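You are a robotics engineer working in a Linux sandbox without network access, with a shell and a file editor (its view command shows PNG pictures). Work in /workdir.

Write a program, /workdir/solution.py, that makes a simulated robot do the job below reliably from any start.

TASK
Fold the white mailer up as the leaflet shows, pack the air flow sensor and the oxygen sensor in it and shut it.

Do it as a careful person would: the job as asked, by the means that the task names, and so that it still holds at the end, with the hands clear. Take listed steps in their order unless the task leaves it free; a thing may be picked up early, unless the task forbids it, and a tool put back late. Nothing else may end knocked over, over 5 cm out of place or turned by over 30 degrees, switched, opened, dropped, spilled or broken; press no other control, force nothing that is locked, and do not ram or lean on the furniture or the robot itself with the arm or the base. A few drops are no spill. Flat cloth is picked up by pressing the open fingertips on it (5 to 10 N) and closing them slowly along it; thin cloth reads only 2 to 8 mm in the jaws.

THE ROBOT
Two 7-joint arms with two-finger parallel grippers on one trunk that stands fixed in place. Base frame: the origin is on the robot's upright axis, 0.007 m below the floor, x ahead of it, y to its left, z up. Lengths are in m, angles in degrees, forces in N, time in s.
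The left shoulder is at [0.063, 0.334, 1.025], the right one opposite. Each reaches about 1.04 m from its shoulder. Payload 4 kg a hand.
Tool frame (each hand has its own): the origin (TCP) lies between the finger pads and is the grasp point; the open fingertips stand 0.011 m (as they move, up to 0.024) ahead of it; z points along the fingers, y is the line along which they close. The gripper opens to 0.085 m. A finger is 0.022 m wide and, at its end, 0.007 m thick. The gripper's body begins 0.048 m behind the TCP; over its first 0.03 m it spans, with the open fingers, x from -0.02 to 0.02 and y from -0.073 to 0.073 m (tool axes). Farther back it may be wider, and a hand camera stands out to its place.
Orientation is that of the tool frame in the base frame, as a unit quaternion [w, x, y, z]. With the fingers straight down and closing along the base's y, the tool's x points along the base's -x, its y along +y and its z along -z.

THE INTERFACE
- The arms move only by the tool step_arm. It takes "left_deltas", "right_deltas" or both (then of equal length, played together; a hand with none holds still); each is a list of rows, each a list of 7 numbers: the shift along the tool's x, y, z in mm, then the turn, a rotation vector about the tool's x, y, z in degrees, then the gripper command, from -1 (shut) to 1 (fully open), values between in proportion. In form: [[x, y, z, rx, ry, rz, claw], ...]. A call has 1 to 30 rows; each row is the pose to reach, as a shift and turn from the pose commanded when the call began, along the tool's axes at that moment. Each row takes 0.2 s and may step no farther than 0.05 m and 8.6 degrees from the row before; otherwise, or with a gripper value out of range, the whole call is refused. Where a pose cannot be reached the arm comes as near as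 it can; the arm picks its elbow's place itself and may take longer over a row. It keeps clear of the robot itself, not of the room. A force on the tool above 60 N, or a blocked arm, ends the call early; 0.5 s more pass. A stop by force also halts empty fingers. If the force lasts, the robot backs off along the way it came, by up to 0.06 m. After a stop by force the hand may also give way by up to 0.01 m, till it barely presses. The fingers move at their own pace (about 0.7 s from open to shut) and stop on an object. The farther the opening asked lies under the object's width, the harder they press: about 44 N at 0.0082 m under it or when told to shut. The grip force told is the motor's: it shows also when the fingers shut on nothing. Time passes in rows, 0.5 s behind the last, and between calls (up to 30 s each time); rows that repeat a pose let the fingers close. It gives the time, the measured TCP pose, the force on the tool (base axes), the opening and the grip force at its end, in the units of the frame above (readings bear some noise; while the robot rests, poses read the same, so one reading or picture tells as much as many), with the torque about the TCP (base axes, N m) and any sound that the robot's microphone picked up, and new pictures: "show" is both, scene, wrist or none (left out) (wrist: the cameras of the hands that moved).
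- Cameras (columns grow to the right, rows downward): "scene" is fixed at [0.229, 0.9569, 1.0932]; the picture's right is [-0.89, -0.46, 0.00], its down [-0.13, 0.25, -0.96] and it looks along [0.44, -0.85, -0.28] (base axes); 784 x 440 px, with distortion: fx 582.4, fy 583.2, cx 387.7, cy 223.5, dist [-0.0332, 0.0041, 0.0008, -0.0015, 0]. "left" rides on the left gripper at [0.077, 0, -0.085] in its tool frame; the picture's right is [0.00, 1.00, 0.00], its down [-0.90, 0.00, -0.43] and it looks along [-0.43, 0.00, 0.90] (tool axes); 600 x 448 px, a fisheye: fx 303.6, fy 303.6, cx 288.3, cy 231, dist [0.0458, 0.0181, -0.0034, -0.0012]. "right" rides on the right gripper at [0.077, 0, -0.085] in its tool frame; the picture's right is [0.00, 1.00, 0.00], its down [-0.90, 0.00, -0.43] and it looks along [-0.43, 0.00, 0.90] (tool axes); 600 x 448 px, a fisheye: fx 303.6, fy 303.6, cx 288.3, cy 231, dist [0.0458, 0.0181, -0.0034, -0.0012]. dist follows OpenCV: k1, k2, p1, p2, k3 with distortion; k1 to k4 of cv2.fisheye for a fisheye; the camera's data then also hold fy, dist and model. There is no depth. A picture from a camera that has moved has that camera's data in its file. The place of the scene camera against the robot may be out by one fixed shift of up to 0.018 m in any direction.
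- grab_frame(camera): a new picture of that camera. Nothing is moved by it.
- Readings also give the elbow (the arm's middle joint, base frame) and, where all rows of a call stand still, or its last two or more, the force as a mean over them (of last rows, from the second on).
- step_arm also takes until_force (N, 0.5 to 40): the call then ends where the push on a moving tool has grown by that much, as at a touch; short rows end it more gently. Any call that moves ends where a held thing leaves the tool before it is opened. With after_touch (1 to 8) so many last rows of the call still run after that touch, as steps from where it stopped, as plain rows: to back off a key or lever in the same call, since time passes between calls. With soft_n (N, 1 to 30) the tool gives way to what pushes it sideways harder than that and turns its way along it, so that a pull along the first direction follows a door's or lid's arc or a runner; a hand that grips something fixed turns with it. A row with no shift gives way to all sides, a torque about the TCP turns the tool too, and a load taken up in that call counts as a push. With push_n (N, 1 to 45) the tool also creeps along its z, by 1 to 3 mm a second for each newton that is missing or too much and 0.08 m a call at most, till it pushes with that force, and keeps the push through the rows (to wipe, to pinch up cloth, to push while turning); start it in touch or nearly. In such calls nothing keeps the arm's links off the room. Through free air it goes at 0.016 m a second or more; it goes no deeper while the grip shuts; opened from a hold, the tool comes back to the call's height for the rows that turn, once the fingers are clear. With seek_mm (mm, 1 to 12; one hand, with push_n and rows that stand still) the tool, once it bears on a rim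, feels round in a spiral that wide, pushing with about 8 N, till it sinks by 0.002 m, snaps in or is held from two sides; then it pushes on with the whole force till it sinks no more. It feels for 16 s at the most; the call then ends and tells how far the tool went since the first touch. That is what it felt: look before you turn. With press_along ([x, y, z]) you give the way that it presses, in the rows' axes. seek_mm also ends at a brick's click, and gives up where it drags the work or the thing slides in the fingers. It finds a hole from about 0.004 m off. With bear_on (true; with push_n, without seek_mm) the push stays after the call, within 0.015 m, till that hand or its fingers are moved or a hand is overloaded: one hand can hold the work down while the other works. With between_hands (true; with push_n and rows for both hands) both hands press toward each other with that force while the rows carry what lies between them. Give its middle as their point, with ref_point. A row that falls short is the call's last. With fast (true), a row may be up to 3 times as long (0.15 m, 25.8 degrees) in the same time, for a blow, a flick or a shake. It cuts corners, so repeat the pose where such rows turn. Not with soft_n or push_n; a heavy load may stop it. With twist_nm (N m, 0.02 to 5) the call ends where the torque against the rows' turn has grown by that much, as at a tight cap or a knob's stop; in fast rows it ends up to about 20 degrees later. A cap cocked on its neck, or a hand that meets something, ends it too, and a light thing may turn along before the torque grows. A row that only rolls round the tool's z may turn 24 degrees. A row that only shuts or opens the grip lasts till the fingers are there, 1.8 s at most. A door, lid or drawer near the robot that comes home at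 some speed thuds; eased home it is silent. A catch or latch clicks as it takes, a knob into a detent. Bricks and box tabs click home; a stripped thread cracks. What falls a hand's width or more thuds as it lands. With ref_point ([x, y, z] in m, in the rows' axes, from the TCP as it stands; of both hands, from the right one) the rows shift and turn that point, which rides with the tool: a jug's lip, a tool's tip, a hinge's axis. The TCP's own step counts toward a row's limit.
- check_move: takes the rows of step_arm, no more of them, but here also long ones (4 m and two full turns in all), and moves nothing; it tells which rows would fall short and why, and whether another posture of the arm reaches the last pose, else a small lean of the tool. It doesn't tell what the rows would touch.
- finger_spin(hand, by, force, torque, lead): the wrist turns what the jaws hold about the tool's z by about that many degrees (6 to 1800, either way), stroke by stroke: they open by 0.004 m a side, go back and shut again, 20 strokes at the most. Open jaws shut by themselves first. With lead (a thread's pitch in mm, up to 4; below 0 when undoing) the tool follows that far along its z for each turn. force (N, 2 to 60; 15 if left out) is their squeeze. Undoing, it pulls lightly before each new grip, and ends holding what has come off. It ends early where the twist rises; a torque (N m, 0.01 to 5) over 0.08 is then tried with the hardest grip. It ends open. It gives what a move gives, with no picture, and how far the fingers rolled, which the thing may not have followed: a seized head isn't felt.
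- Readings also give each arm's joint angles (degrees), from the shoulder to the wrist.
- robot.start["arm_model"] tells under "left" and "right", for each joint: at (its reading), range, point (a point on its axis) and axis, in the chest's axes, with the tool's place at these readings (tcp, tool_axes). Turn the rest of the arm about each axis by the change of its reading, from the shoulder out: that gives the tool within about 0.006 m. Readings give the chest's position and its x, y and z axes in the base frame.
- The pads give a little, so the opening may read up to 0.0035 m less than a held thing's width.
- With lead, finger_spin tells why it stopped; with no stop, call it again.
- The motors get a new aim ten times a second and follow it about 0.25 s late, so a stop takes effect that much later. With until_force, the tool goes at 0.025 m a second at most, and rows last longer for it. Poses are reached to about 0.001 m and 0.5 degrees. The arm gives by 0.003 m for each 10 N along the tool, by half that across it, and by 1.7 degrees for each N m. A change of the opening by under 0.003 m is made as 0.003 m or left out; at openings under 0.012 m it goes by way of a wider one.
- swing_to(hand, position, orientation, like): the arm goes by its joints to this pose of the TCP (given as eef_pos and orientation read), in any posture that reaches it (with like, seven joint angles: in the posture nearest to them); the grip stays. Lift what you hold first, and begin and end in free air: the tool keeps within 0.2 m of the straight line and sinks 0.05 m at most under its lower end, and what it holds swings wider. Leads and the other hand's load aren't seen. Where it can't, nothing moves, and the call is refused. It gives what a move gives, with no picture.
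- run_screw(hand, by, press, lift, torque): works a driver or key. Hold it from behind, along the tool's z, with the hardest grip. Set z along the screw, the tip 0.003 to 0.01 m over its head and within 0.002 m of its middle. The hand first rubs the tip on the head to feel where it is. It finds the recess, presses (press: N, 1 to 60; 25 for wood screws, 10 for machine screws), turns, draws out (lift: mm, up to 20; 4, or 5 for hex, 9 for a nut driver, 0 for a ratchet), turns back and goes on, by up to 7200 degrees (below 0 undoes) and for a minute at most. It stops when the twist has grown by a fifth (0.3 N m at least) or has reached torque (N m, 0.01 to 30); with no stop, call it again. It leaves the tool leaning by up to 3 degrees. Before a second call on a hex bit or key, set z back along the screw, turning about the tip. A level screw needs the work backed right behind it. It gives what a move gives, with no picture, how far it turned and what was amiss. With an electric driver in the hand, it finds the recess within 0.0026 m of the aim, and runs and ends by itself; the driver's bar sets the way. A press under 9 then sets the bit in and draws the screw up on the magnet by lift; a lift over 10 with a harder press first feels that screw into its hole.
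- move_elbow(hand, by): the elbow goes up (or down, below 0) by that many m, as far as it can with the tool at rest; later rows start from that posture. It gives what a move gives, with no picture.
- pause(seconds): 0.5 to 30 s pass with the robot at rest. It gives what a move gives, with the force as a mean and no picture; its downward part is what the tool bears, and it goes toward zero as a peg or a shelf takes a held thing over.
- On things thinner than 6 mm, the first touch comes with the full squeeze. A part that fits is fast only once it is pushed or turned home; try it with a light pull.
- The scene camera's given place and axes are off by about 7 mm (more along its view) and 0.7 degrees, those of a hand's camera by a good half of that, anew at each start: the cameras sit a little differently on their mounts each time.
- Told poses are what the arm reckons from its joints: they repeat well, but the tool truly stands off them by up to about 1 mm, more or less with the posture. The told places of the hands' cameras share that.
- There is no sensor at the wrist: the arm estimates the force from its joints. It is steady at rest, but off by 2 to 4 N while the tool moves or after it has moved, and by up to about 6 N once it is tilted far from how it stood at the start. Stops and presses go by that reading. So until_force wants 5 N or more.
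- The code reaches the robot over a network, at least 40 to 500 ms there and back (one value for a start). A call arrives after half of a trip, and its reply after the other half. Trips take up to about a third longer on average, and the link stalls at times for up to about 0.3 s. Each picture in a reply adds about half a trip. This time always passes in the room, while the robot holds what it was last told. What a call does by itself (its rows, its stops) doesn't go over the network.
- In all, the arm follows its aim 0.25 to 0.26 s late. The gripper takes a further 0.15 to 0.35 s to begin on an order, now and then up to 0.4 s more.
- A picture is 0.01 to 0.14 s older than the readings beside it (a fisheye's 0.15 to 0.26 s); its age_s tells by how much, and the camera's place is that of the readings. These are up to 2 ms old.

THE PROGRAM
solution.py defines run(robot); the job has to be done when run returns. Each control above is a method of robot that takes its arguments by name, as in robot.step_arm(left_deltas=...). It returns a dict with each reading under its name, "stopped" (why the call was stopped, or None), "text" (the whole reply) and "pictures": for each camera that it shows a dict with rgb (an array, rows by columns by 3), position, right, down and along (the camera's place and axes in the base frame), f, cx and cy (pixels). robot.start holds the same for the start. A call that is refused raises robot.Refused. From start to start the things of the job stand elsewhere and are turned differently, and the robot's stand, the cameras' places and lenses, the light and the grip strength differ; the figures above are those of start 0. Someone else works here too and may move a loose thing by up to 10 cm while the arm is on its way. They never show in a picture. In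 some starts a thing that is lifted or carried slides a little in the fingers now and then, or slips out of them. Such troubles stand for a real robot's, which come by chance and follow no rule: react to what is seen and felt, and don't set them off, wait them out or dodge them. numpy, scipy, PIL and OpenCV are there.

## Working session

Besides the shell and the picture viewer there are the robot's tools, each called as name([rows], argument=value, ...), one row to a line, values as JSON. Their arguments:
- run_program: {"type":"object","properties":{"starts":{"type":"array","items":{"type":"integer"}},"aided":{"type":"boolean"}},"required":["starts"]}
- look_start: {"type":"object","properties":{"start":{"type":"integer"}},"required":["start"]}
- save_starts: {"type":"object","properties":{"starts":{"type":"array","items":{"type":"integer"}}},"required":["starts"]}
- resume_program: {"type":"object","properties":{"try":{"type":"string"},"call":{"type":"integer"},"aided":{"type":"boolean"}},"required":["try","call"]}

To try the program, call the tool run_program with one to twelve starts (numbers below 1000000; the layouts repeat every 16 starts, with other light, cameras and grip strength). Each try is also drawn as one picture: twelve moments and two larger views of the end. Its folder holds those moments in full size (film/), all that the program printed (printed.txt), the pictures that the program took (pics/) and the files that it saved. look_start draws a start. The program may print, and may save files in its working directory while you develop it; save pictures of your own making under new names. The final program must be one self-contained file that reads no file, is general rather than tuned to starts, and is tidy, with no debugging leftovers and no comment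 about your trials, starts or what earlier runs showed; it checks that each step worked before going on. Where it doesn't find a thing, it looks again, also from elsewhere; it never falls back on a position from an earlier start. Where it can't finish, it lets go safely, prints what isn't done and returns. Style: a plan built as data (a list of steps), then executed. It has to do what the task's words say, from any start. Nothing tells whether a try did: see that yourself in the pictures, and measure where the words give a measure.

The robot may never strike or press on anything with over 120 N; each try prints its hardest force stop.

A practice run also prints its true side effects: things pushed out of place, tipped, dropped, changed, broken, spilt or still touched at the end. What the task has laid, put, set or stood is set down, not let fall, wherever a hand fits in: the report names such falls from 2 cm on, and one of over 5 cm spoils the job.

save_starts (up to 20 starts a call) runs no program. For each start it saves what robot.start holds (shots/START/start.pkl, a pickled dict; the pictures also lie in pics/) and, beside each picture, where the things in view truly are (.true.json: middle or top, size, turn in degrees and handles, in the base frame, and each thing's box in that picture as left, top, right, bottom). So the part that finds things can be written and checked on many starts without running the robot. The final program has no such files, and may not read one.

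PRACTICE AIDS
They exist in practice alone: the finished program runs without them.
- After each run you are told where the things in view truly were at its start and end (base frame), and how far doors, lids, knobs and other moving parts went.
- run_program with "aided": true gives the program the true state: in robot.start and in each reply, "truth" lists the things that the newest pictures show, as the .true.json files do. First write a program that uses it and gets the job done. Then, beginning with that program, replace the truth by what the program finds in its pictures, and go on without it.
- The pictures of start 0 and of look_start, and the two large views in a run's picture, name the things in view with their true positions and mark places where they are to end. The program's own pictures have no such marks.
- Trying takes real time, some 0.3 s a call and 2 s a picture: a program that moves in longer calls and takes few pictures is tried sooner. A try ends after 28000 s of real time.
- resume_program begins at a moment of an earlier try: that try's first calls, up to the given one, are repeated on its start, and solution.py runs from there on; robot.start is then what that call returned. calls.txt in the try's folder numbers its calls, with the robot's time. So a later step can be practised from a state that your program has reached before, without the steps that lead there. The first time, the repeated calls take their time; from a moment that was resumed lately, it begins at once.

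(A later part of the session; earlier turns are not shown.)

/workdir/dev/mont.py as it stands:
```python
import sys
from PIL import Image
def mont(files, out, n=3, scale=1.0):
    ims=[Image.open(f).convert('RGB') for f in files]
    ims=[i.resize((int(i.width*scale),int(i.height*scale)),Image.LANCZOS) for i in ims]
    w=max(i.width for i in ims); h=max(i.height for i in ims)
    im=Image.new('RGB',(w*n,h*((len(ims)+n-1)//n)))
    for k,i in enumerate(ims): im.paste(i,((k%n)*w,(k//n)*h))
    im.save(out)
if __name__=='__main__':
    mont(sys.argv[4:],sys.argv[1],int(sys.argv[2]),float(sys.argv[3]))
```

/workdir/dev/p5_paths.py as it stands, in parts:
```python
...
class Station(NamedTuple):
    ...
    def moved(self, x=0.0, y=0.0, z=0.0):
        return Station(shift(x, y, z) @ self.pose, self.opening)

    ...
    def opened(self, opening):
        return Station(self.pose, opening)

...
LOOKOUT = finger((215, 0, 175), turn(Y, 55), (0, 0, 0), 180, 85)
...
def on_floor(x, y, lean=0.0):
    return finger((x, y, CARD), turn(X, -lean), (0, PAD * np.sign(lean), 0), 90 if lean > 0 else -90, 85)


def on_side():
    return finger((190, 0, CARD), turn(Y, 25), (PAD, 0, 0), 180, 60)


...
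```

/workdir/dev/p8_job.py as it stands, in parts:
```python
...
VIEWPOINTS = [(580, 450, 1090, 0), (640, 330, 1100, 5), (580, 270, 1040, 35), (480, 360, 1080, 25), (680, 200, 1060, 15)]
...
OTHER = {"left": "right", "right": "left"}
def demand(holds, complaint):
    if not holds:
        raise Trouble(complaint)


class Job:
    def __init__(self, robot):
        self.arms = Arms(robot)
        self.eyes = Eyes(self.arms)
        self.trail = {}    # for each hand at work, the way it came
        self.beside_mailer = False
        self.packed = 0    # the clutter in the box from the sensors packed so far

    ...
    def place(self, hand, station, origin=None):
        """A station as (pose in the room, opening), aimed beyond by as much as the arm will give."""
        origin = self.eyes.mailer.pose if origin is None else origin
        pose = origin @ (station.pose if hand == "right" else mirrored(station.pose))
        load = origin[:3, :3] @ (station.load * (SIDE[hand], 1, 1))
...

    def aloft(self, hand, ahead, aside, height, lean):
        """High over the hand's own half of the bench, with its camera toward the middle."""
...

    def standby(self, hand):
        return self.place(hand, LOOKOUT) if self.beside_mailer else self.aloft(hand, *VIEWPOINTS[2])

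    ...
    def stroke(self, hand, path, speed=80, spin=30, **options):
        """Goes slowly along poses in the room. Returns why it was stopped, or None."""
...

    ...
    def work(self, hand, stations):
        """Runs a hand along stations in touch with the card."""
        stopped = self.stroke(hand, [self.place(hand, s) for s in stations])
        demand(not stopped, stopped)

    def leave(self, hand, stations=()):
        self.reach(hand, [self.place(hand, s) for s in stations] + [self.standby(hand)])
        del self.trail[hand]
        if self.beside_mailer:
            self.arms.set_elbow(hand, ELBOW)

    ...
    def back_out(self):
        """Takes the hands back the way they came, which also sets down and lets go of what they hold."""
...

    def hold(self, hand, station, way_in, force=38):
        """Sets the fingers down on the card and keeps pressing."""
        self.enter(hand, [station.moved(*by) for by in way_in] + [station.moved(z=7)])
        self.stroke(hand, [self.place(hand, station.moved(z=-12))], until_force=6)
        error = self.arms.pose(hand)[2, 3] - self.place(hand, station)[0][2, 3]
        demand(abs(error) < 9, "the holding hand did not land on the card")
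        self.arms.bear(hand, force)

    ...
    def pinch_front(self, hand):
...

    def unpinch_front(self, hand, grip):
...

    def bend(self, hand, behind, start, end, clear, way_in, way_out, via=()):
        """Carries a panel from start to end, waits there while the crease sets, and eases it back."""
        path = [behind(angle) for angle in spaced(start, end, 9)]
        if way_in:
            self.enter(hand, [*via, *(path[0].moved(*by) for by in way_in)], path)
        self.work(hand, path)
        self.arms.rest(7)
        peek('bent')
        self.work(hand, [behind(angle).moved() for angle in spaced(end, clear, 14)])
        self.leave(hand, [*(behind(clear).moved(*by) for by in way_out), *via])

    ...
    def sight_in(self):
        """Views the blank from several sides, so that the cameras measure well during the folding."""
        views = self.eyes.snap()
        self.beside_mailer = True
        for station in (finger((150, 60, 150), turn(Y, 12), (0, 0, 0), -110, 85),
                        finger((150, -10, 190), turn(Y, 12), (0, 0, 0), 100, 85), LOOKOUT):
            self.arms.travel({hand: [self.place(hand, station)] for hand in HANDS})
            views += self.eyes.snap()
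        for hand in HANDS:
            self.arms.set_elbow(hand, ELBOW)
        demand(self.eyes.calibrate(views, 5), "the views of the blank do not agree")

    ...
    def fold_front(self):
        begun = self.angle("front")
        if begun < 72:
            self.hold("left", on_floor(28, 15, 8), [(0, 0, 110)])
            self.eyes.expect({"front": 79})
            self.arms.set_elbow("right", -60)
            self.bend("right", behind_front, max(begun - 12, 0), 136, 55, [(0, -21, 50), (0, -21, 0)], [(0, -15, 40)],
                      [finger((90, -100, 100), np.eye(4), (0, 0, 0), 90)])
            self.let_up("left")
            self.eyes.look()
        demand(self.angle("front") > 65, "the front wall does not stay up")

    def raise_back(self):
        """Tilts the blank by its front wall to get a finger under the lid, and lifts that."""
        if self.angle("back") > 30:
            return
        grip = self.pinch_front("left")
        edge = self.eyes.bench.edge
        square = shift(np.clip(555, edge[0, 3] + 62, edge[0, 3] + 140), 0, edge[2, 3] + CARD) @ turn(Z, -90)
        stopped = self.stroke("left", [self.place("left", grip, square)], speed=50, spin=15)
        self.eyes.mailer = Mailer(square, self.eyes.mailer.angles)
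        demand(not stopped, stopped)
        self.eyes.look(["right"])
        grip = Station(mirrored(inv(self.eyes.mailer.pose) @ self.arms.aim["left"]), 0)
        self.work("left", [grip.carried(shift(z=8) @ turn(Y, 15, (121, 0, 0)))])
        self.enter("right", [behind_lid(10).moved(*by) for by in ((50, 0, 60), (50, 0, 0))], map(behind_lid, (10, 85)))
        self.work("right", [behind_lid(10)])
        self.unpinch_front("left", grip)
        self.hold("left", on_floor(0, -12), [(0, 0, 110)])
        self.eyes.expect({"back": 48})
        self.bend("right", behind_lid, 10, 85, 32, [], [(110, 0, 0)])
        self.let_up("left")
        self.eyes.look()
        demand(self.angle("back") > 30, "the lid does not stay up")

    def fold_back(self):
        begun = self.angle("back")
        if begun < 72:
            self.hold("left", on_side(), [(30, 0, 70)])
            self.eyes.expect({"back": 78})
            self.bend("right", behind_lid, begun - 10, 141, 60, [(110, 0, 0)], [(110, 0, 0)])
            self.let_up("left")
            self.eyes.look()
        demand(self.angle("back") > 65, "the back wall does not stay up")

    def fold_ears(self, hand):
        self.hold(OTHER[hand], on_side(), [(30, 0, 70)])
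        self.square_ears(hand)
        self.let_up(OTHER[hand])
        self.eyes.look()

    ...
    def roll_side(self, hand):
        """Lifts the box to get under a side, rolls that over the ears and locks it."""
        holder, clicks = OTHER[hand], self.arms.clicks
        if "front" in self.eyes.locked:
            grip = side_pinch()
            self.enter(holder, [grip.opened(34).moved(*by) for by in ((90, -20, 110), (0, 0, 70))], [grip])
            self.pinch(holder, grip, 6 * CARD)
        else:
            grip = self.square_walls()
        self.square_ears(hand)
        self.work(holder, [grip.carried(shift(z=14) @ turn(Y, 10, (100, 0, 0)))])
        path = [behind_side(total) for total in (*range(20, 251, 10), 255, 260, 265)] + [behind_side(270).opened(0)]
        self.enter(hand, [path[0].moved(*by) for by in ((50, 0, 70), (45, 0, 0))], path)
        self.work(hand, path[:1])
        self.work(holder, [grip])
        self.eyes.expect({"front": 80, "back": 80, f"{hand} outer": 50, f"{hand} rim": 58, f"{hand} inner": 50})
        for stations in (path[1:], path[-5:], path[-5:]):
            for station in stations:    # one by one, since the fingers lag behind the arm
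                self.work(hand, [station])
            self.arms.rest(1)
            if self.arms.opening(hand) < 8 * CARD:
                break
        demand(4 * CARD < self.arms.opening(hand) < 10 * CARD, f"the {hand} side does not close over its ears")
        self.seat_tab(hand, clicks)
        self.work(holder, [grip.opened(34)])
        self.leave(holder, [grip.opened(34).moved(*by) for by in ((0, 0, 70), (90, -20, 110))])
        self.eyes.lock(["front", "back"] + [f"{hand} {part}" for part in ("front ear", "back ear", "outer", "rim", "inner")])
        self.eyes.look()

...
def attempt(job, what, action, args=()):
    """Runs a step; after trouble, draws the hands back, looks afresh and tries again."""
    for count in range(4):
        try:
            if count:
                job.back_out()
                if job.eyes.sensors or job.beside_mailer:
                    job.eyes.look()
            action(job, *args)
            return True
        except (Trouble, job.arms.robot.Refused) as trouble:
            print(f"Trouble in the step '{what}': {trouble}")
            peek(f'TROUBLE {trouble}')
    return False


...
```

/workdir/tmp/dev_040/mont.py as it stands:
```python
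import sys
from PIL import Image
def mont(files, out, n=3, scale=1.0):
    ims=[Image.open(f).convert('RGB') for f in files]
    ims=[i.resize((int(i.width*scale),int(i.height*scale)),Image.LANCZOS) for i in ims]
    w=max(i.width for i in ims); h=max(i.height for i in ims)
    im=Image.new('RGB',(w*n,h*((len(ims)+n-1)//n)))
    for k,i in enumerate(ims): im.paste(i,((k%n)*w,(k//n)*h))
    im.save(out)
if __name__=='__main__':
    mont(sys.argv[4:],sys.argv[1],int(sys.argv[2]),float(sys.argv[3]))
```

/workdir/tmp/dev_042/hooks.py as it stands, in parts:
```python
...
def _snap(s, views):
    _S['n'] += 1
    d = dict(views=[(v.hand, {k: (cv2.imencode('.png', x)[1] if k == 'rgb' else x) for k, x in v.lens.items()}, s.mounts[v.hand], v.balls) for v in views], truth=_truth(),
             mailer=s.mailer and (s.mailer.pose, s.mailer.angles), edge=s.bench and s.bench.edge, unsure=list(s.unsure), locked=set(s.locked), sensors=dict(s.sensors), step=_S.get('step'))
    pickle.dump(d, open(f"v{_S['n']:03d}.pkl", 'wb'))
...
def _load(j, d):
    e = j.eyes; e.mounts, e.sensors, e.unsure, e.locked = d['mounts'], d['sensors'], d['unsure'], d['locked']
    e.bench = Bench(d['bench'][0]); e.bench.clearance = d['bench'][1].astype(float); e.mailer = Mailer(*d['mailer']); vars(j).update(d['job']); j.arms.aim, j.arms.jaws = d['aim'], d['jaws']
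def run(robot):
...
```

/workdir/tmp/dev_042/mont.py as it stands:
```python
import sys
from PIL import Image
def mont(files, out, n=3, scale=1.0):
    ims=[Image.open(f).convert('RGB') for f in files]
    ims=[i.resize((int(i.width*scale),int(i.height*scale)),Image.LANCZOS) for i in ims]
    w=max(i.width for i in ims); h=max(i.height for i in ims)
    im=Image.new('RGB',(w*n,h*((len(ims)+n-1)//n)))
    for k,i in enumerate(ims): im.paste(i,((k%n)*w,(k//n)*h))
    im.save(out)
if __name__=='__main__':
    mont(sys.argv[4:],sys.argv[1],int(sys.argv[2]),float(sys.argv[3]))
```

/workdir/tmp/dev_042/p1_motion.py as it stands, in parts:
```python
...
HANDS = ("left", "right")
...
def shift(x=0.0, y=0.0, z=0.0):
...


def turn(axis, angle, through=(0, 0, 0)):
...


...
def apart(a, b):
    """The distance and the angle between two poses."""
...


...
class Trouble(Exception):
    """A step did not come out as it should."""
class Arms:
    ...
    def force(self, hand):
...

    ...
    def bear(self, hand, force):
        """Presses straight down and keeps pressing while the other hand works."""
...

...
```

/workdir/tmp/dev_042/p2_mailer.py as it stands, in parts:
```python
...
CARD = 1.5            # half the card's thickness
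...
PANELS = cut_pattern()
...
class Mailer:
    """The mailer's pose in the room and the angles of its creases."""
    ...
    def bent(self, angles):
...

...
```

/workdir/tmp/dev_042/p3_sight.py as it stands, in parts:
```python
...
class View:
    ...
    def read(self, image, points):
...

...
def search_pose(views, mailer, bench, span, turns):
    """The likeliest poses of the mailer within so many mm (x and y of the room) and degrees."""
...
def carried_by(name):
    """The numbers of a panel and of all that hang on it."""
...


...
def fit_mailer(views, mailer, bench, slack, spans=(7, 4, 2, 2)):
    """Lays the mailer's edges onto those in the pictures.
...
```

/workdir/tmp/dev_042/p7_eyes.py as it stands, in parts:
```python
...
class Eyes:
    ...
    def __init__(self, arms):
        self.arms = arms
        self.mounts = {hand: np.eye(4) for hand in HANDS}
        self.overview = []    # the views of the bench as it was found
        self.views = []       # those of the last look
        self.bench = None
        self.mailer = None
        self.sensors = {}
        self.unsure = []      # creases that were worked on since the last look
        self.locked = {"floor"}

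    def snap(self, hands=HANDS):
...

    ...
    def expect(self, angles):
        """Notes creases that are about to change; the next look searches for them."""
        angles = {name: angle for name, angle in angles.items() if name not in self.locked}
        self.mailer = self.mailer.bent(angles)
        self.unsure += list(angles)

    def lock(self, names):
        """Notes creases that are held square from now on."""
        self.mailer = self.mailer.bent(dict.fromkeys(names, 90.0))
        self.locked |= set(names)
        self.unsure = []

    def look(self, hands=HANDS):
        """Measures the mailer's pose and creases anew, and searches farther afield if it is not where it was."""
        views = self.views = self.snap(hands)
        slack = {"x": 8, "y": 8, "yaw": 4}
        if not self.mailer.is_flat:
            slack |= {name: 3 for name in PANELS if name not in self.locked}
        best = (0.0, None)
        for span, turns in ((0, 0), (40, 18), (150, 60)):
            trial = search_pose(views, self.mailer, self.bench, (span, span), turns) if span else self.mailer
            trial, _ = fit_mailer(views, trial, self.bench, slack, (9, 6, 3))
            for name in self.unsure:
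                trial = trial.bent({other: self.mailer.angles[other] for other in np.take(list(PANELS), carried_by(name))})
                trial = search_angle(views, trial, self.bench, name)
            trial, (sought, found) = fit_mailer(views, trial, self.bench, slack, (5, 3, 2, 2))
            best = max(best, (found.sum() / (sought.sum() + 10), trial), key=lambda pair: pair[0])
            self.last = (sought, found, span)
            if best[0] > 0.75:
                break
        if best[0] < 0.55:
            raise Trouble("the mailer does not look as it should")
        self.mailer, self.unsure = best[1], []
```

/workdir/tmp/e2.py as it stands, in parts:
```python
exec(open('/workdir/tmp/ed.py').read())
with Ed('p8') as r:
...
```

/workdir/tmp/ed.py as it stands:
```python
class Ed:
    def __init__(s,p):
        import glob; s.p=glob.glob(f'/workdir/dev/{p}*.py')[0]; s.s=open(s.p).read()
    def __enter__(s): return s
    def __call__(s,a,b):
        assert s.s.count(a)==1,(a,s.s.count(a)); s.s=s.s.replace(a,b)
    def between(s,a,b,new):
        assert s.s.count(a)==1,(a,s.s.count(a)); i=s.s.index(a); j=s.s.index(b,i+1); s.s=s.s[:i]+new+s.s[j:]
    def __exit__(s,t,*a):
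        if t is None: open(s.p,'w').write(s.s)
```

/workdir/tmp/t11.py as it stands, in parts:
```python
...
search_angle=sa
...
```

```bash
cd /workdir; cp -r dev tmp/dev_047; cat > tmp/e3.py <<'E'
exec(open('/workdir/tmp/ed.py').read())
with Ed('p7') as r:
    r("        self.unsure = []      # creases that were worked on since the last look", "        self.unsure = {}      # creases that were worked on since the last look, with the angles seen then")
    r("""        self.mailer = self.mailer.bent(angles)
        self.unsure += list(angles)
""", """        self.unsure |= {name: self.mailer.angles[name] for name in angles if name not in self.unsure}
        self.mailer = self.mailer.bent(angles)
""")
    r("""        self.locked |= set(names)
        self.unsure = []""", """        self.locked |= set(names)
        self.unsure = {}""")
    r.s = r.s[:r.s.index("    def look(self")] + '''    def look(self, hands=HANDS):
        """Measures the mailer's pose and creases anew, and searches farther afield if it is not as expected."""
        views = self.views = self.snap(hands)
        free = [] if self.mailer.is_flat else [name for name in PANELS if name not in self.locked]
        slack = {"x": 8, "y": 8, "yaw": 4} | dict.fromkeys(free, 3)
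        best = (0.0, None)
        for guess, span, creases in ((self.mailer, 0, self.unsure), (self.mailer, 45, self.unsure),
                                     (self.mailer.bent(self.unsure), 150, free), (self.mailer, 150, free)):
            trial = search_pose(views, guess, self.bench, (span, span), 0.4 * span) if span else guess
            trial, _ = fit_mailer(views, trial, self.bench, slack, (9, 6, 3))
            for name in creases:
                trial = trial.bent({other: guess.angles[other] for other in np.take(list(PANELS), carried_by(name))})
                trial = search_angle(views, trial, self.bench, name)
            trial, (sought, found) = fit_mailer(views, trial, self.bench, slack, (5, 3, 2, 2))
            best = max(best, (found.sum() / (sought.sum() + 10) - span / 2000, trial), key=lambda pair: pair[0])
            self.last = (sought, found, span)
            if best[0] > 0.75:
                break
        if best[0] < 0.55:
            raise Trouble("the mailer does not look as it should")
        self.mailer, self.unsure = best[1], {}
'''
with Ed('p8') as r:
    r("        self.beside_mailer = False\n", "        self.site = None   # where the folding is done\n        self.press = 1.0   # the share of the usual force with which a hand holds the card down\n")
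    r("return self.place(hand, LOOKOUT) if self.beside_mailer else self.aloft(hand, *VIEWPOINTS[2])",
      "return self.aloft(hand, *VIEWPOINTS[2]) if self.site is None else self.place(hand, LOOKOUT, self.site)")
    r("        if self.beside_mailer:\n", "        if self.site is not None:\n")
    r("        self.beside_mailer = True\n", "        self.site = self.eyes.mailer.pose\n")
    r("""        stopped = self.stroke(hand, [self.place(hand, s) for s in stations])
        demand(not stopped, stopped)
""", """        if any(self.arms.force(holder)[2] < 13 for holder in self.arms.bearing):
            self.press = 0.8
            raise Trouble("the fingers of the holding hand gave way")
        stopped = self.stroke(hand, [self.place(hand, s) for s in stations])
        demand(not stopped, stopped)
""")
    r("    def hold(self, hand, station, way_in, force=38):", '''    def recover(self):
        """After trouble: draws the hands back, looks afresh, and puts the mailer back if it has been shifted."""
        self.back_out()
        if self.eyes.sensors or self.site is not None:
            self.eyes.look()
        if self.site is not None and self.angle("front") > 65 and self.angle("lid") < 25:
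            distance, angle = apart(self.site, self.eyes.mailer.pose)
            if distance > 25 or angle > 7:
                self.unpinch_front("left", self.drag_to_site())
                self.eyes.look()

    def hold(self, hand, station, way_in, force):''')
    r("self.arms.bear(hand, force)", "self.arms.bear(hand, force * self.press)")
    r("    def bend(self, hand,", '''    def drag_to_site(self):
        """Draws the mailer by its front wall with the left hand, which keeps hold of it."""
        grip = self.pinch_front("left")
        stopped = self.stroke("left", [self.place("left", grip, self.site)], speed=50, spin=15)
        self.eyes.mailer = Mailer(self.site, self.eyes.mailer.angles)
        demand(not stopped, stopped)
        self.trail["left"] = [self.place("left", grip.opened(26).moved(*by)) for by in ((60, -50, 100), (0, -10, 45), (0, 0, 0))]
        return grip

    def bend(self, hand,''')
    r.between("""        grip = self.pinch_front("left")
        edge = self.eyes.bench.edge""", """        self.eyes.look(["right"])""", """        edge = self.eyes.bench.edge
        self.site = shift(np.clip(555, edge[0, 3] + 62, edge[0, 3] + 140), 0, edge[2, 3] + CARD) @ turn(Z, -90)
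        self.drag_to_site()
""")
    r("on_floor(28, 15, 8), [(0, 0, 110)])", "on_floor(28, 15, 8), [(0, 0, 110)], 38)")
    r("on_floor(0, -12), [(0, 0, 110)])", "on_floor(0, -12), [(0, 0, 110)], 38)")
    r("""self.hold("left", on_side(), [(30, 0, 70)])""", """self.hold("left", on_side(), [(30, 0, 70)], 33)""")
    r("""self.hold(OTHER[hand], on_side(), [(30, 0, 70)])""", """self.hold(OTHER[hand], on_side(), [(30, 0, 70)], 33)""")
    r("""        self.work(holder, [grip])
        self.eyes.expect({"front": 80, "back": 80, f"{hand} outer": 50, f"{hand} rim": 58, f"{hand} inner": 50})
        for stations in (path[1:], path[-5:], path[-5:]):""", """        self.work(holder, [grip])
        self.eyes.expect({f"{hand} outer": 35, f"{hand} rim": 8, f"{hand} inner": 7})
        self.work(hand, path[1:4])
        self.eyes.look()
        demand(self.angle(f"{hand} outer") > 22, f"the {hand} side does not come up")
        demand(min(self.angle("front"), self.angle("back")) > 83, "the ears slipped in the fingers")
        self.eyes.expect({"front": 80, "back": 80, f"{hand} outer": 50, f"{hand} rim": 58, f"{hand} inner": 50})
        for stations in (path[4:], path[-5:], path[-5:]):""")
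    r("""                job.back_out()
                if job.eyes.sensors or job.beside_mailer:
                    job.eyes.look()
""", """                job.recover()
""")
with Ed('hooks') as r:
    r("unsure=list(s.unsure)", "unsure=dict(s.unsure)")
    r("vars(j).update(d['job']);", "vars(j).update(d['job']); e.unsure = dict(e.unsure or {}); j.site = j.site if j.site is not None or not d['job'].get('beside_mailer') else e.mailer.pose;")
E
python3 tmp/e3.py; cat tmp/t11.py; for d in runs/04[47]_*; do echo -n "${d#*start}:"; sed -n '/^STEP 9 /,/^STEP 13/p' $d/log.txt | grep -B1 '^STEP' | grep look | sed -E 's/.*box \[ *([0-9]+)[^]]*\] (-?[0-9.]+) .*/ \1,\2/' | tr -d '\n'; echo; done | paste - - 
```

```text
"""offline replay of looks: t11.py RUNGLOB [steps]"""
import sys,re
exec(open('/workdir/dev/vis.py').read()); exec(open('/workdir/dev/dbg.py').read())
from multiprocessing import Pool
SH = {v: SHORT[k] for k, v in LONG.items()}
def sa(views, mailer, bench, name):
    A=np.arange(-10,125,1.5); S=[]
    for a in A:
        t=mailer.bent({name:a}); s=-abs(a-mailer.angles[name])/30
        for v in views:
            _,p,_,ac=v.marks(t,bench,carried_by(name)); s+=(v.steps(p,1.8*ac)-0.35).sum()
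        S.append(s)
    S=np.array(S); k=S.argmax(); far=np.abs(A-A[k])>8; k2=np.where(far,S,-999).argmax()
    M.append((name,A[k],S[k],A[k2],S[k2])); return mailer.bent({name:A[k]})
search_angle=sa
def one(f):
    global M; M=[]
    d=load_snap(f); e=Eyes(None); e.bench=Bench(d['edge']); e.bench.clearance=pickle.load(open(sorted(glob.glob(f.rsplit('/',1)[0]+'/state*.pkl'))[-1],'rb'))['bench'][1].astype(float)
    e.mailer=Mailer(*d['mailer']); e.unsure=d['unsure']; e.locked=d['locked']; e.snap=lambda h:d['V']
    if d['step'] in (11,12) and len(e.unsure)==1: e.unsure=[e.unsure[0].split()[1]]+e.unsure
    if d['step']==20 and 'flap' in e.unsure: e.unsure=['lid']; e.mailer=e.mailer.bent({'lid':92,'flap':88})
    try: e.look()
    except Trouble: return f"{f[5:]} s{d['step']} FAIL"
    T=true_named(d['truth']); err={SH[k]:round(v-T[k]) for k,v in e.mailer.angles.items() if k in T and k not in e.locked and abs(v-T[k])>3.4}
    q=e.last[1].sum()/e.last[0].sum(); weak=[f"{SH[n]} {a:.0f}:{s:.0f} vs {b:.0f}:{t:.0f}" for n,a,s,b,t in M if s-t<8]
    pe=np.abs((e.mailer.pose-true_box(d['truth']))[:2,3]).max() if 'white mailer' in tr(d['truth']) else 0
    if err or weak or q<0.72 or pe>2.2: return f"{f[5:]} s{d['step']} q{q:.2f} pe{pe:.1f} {err} {weak}"
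F=[]
for r in sorted(glob.glob('runs/'+sys.argv[1])):
    for l in open(r+'/log.txt'):
        if l.startswith('STEP'): st=int(l.split()[1])
        if l.startswith('  look') and (st in map(int,sys.argv[2:]) if sys.argv[2:] else st>=8): F.append(f"{r}/v{int(re.search(r'#([0-9]+)',l)[1]):03d}.pkl")
with Pool(2) as p:
    for o in p.imap(one,F):
        if o: print(o,flush=True)
print(len(F))
16: 553,-90.5 553,-90.5 552,-90.5 552,-90.5	17: 579,-89.9 578,-89.7 578,-89.5 577,-89.5
18: 555,-90.3 555,-90.3 554,-90.3 554,-90.4	19: 554,-90.1 554,-90.1 554,-90.2 553,-90.1
20:	21: 555,-90.1 555,-90.1 555,-90.1 555,-90.1
22: 550,-90.2 549,-90.1 549,-90.0 548,-90.1	23: 556,-90.1 555,-90.2 555,-90.2 555,-90.1
24: 548,-89.8 548,-89.7 547,-89.5 548,-89.6	25: 555,-89.8 555,-89.9 555,-89.9 555,-89.8
26: 552,-90.0 552,-89.8 552,-89.6 551,-89.7	27: 554,-90.3 554,-90.3 553,-90.2 553,-90.3
28: 554,-90.1 554,-90.1 554,-90.0	29: 554,-90.1 554,-90.2 555,-90.2 554,-90.1
30: 557,-90.2 557,-90.2 557,-90.3 557,-90.2	31: 552,-90.0 551,-89.8 550,-89.9 549,-89.9
32: 554,-90.4 554,-90.4 554,-90.4 553,-90.4	33: 578,-90.0 578,-90.0 578,-90.1 578,-90.0
34: 551,-90.0 550,-90.1 548,-90.0 547,-90.1	35: 553,-90.1 552,-90.1 552,-90.1 552,-90.2
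36: 591,-90.5 590,-90.6 590,-90.6 591,-90.6	37: 555,-90.2 555,-90.2 555,-90.1 555,-90.1
38: 554,-90.0 554,-90.0 554,-90.1 554,-90.1	39: 552,-90.2 551,-90.4 550,-90.4 550,-90.4
```

```bash
cd /workdir; ls; ls dev runs | head -80; wc -l dev/p*.py; cat mk.py; cat show.sh
```

```text
__pycache__
dev
mk.py
mk.sh
pics
runs
shots
show.sh
solution.py
start0
tmp
dev:
cam.py
dbg.py
dry.py
geo.py
hooks.py
kin.py
mont.py
old
p1_motion.py
p2_mailer.py
p3_sight.py
p4_bench.py
p5_paths.py
p6_push.py
p7_eyes.py
p8_job.py
vis.py

runs:
002_start9
003_start9
004_start9
005_start9
006_start9
007_start9
008_start9
009_start9
010_start9
011_start12
011_start2
011_start25
012_start2
012_start25
012_start6
012_start9
013_start9
014_start9
015_start2
015_start25
015_start6
015_start9
016_start9
017_start9
018_start9
019_start9
020_start9
021_start9
022_start9
023_start9
024_start9
025_start9
026_start9
027_start9
028_start9
029_start1
029_start11
029_start13
029_start4
030_start1
030_start11
030_start13
031_start11
032_start11
033_start11
034_start11
035_start11
036_start11
037_start11
038_start11
039_start11
040_start0
040_start1
040_start2
040_start3
040_start4
040_start5
040_start6
040_start7
041_start6
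  320 dev/p1_motion.py
  126 dev/p2_mailer.py
  171 dev/p3_sight.py
  158 dev/p4_bench.py
  193 dev/p5_paths.py
   92 dev/p6_push.py
   80 dev/p7_eyes.py
  609 dev/p8_job.py
 1749 total
#!/usr/bin/env python3
"""mk.py [last=N] [peek=1] [from=RUN:STEP] [extra=file]"""
import sys,glob,base64,zlib,pickle,py_compile
o=dict(a.split('=') for a in sys.argv[1:]); st=''; first=0
if 'from' in o:
    run,first=o['from'].split(':'); raw=open(f'/workdir/runs/{run}/state{first}.pkl','rb').read(); st=base64.b64encode(zlib.compress(raw)).decode()
    t=pickle.loads(raw)['time']; L=[l.split() for l in open(f'/workdir/runs/{run}/calls.txt') if l[0].isdigit()]
    k=min(range(len(L)),key=lambda i:abs(float(L[i][1])-t)); print('resume',run,'call',L[k][0],L[k])
src=''.join(open(f).read() for f in sorted(glob.glob('/workdir/dev/p*.py'))+['/workdir/dev/dbg.py','/workdir/dev/hooks.py']+([o['extra']] if 'extra' in o else []))
src+=f"\nSTRICT, FIRST, LAST, PEEK, STATE = {o.get('strict',0)}, {first}, {o.get('last',99)}, {o.get('peek',0)}, {st!r}\n"
open('/workdir/solution.py','w').write(src); py_compile.compile('/workdir/solution.py',doraise=True)
#!/bin/bash
cd /workdir; n=${R:-$(ls runs | tail -1 | cut -c1-3)}
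for d in runs/${n}_*; do echo "== $d $(tail -1 $d/calls.txt)"; cat $d/log.txt | grep -v '^touch' | sed -n "/^STEP ${S:-.*} /,\$p" | grep -E "${G:-.}" | cut -c1-${W:-230} | tail -${T:-25}; done
p=$(ls runs/${n}_*/pics/*.png 2>/dev/null | grep -v '/000_' | tail -${N:-6}); [ -n "$p" ] && python3 dev/mont.py tmp/m.png 3 0.65 $p
```

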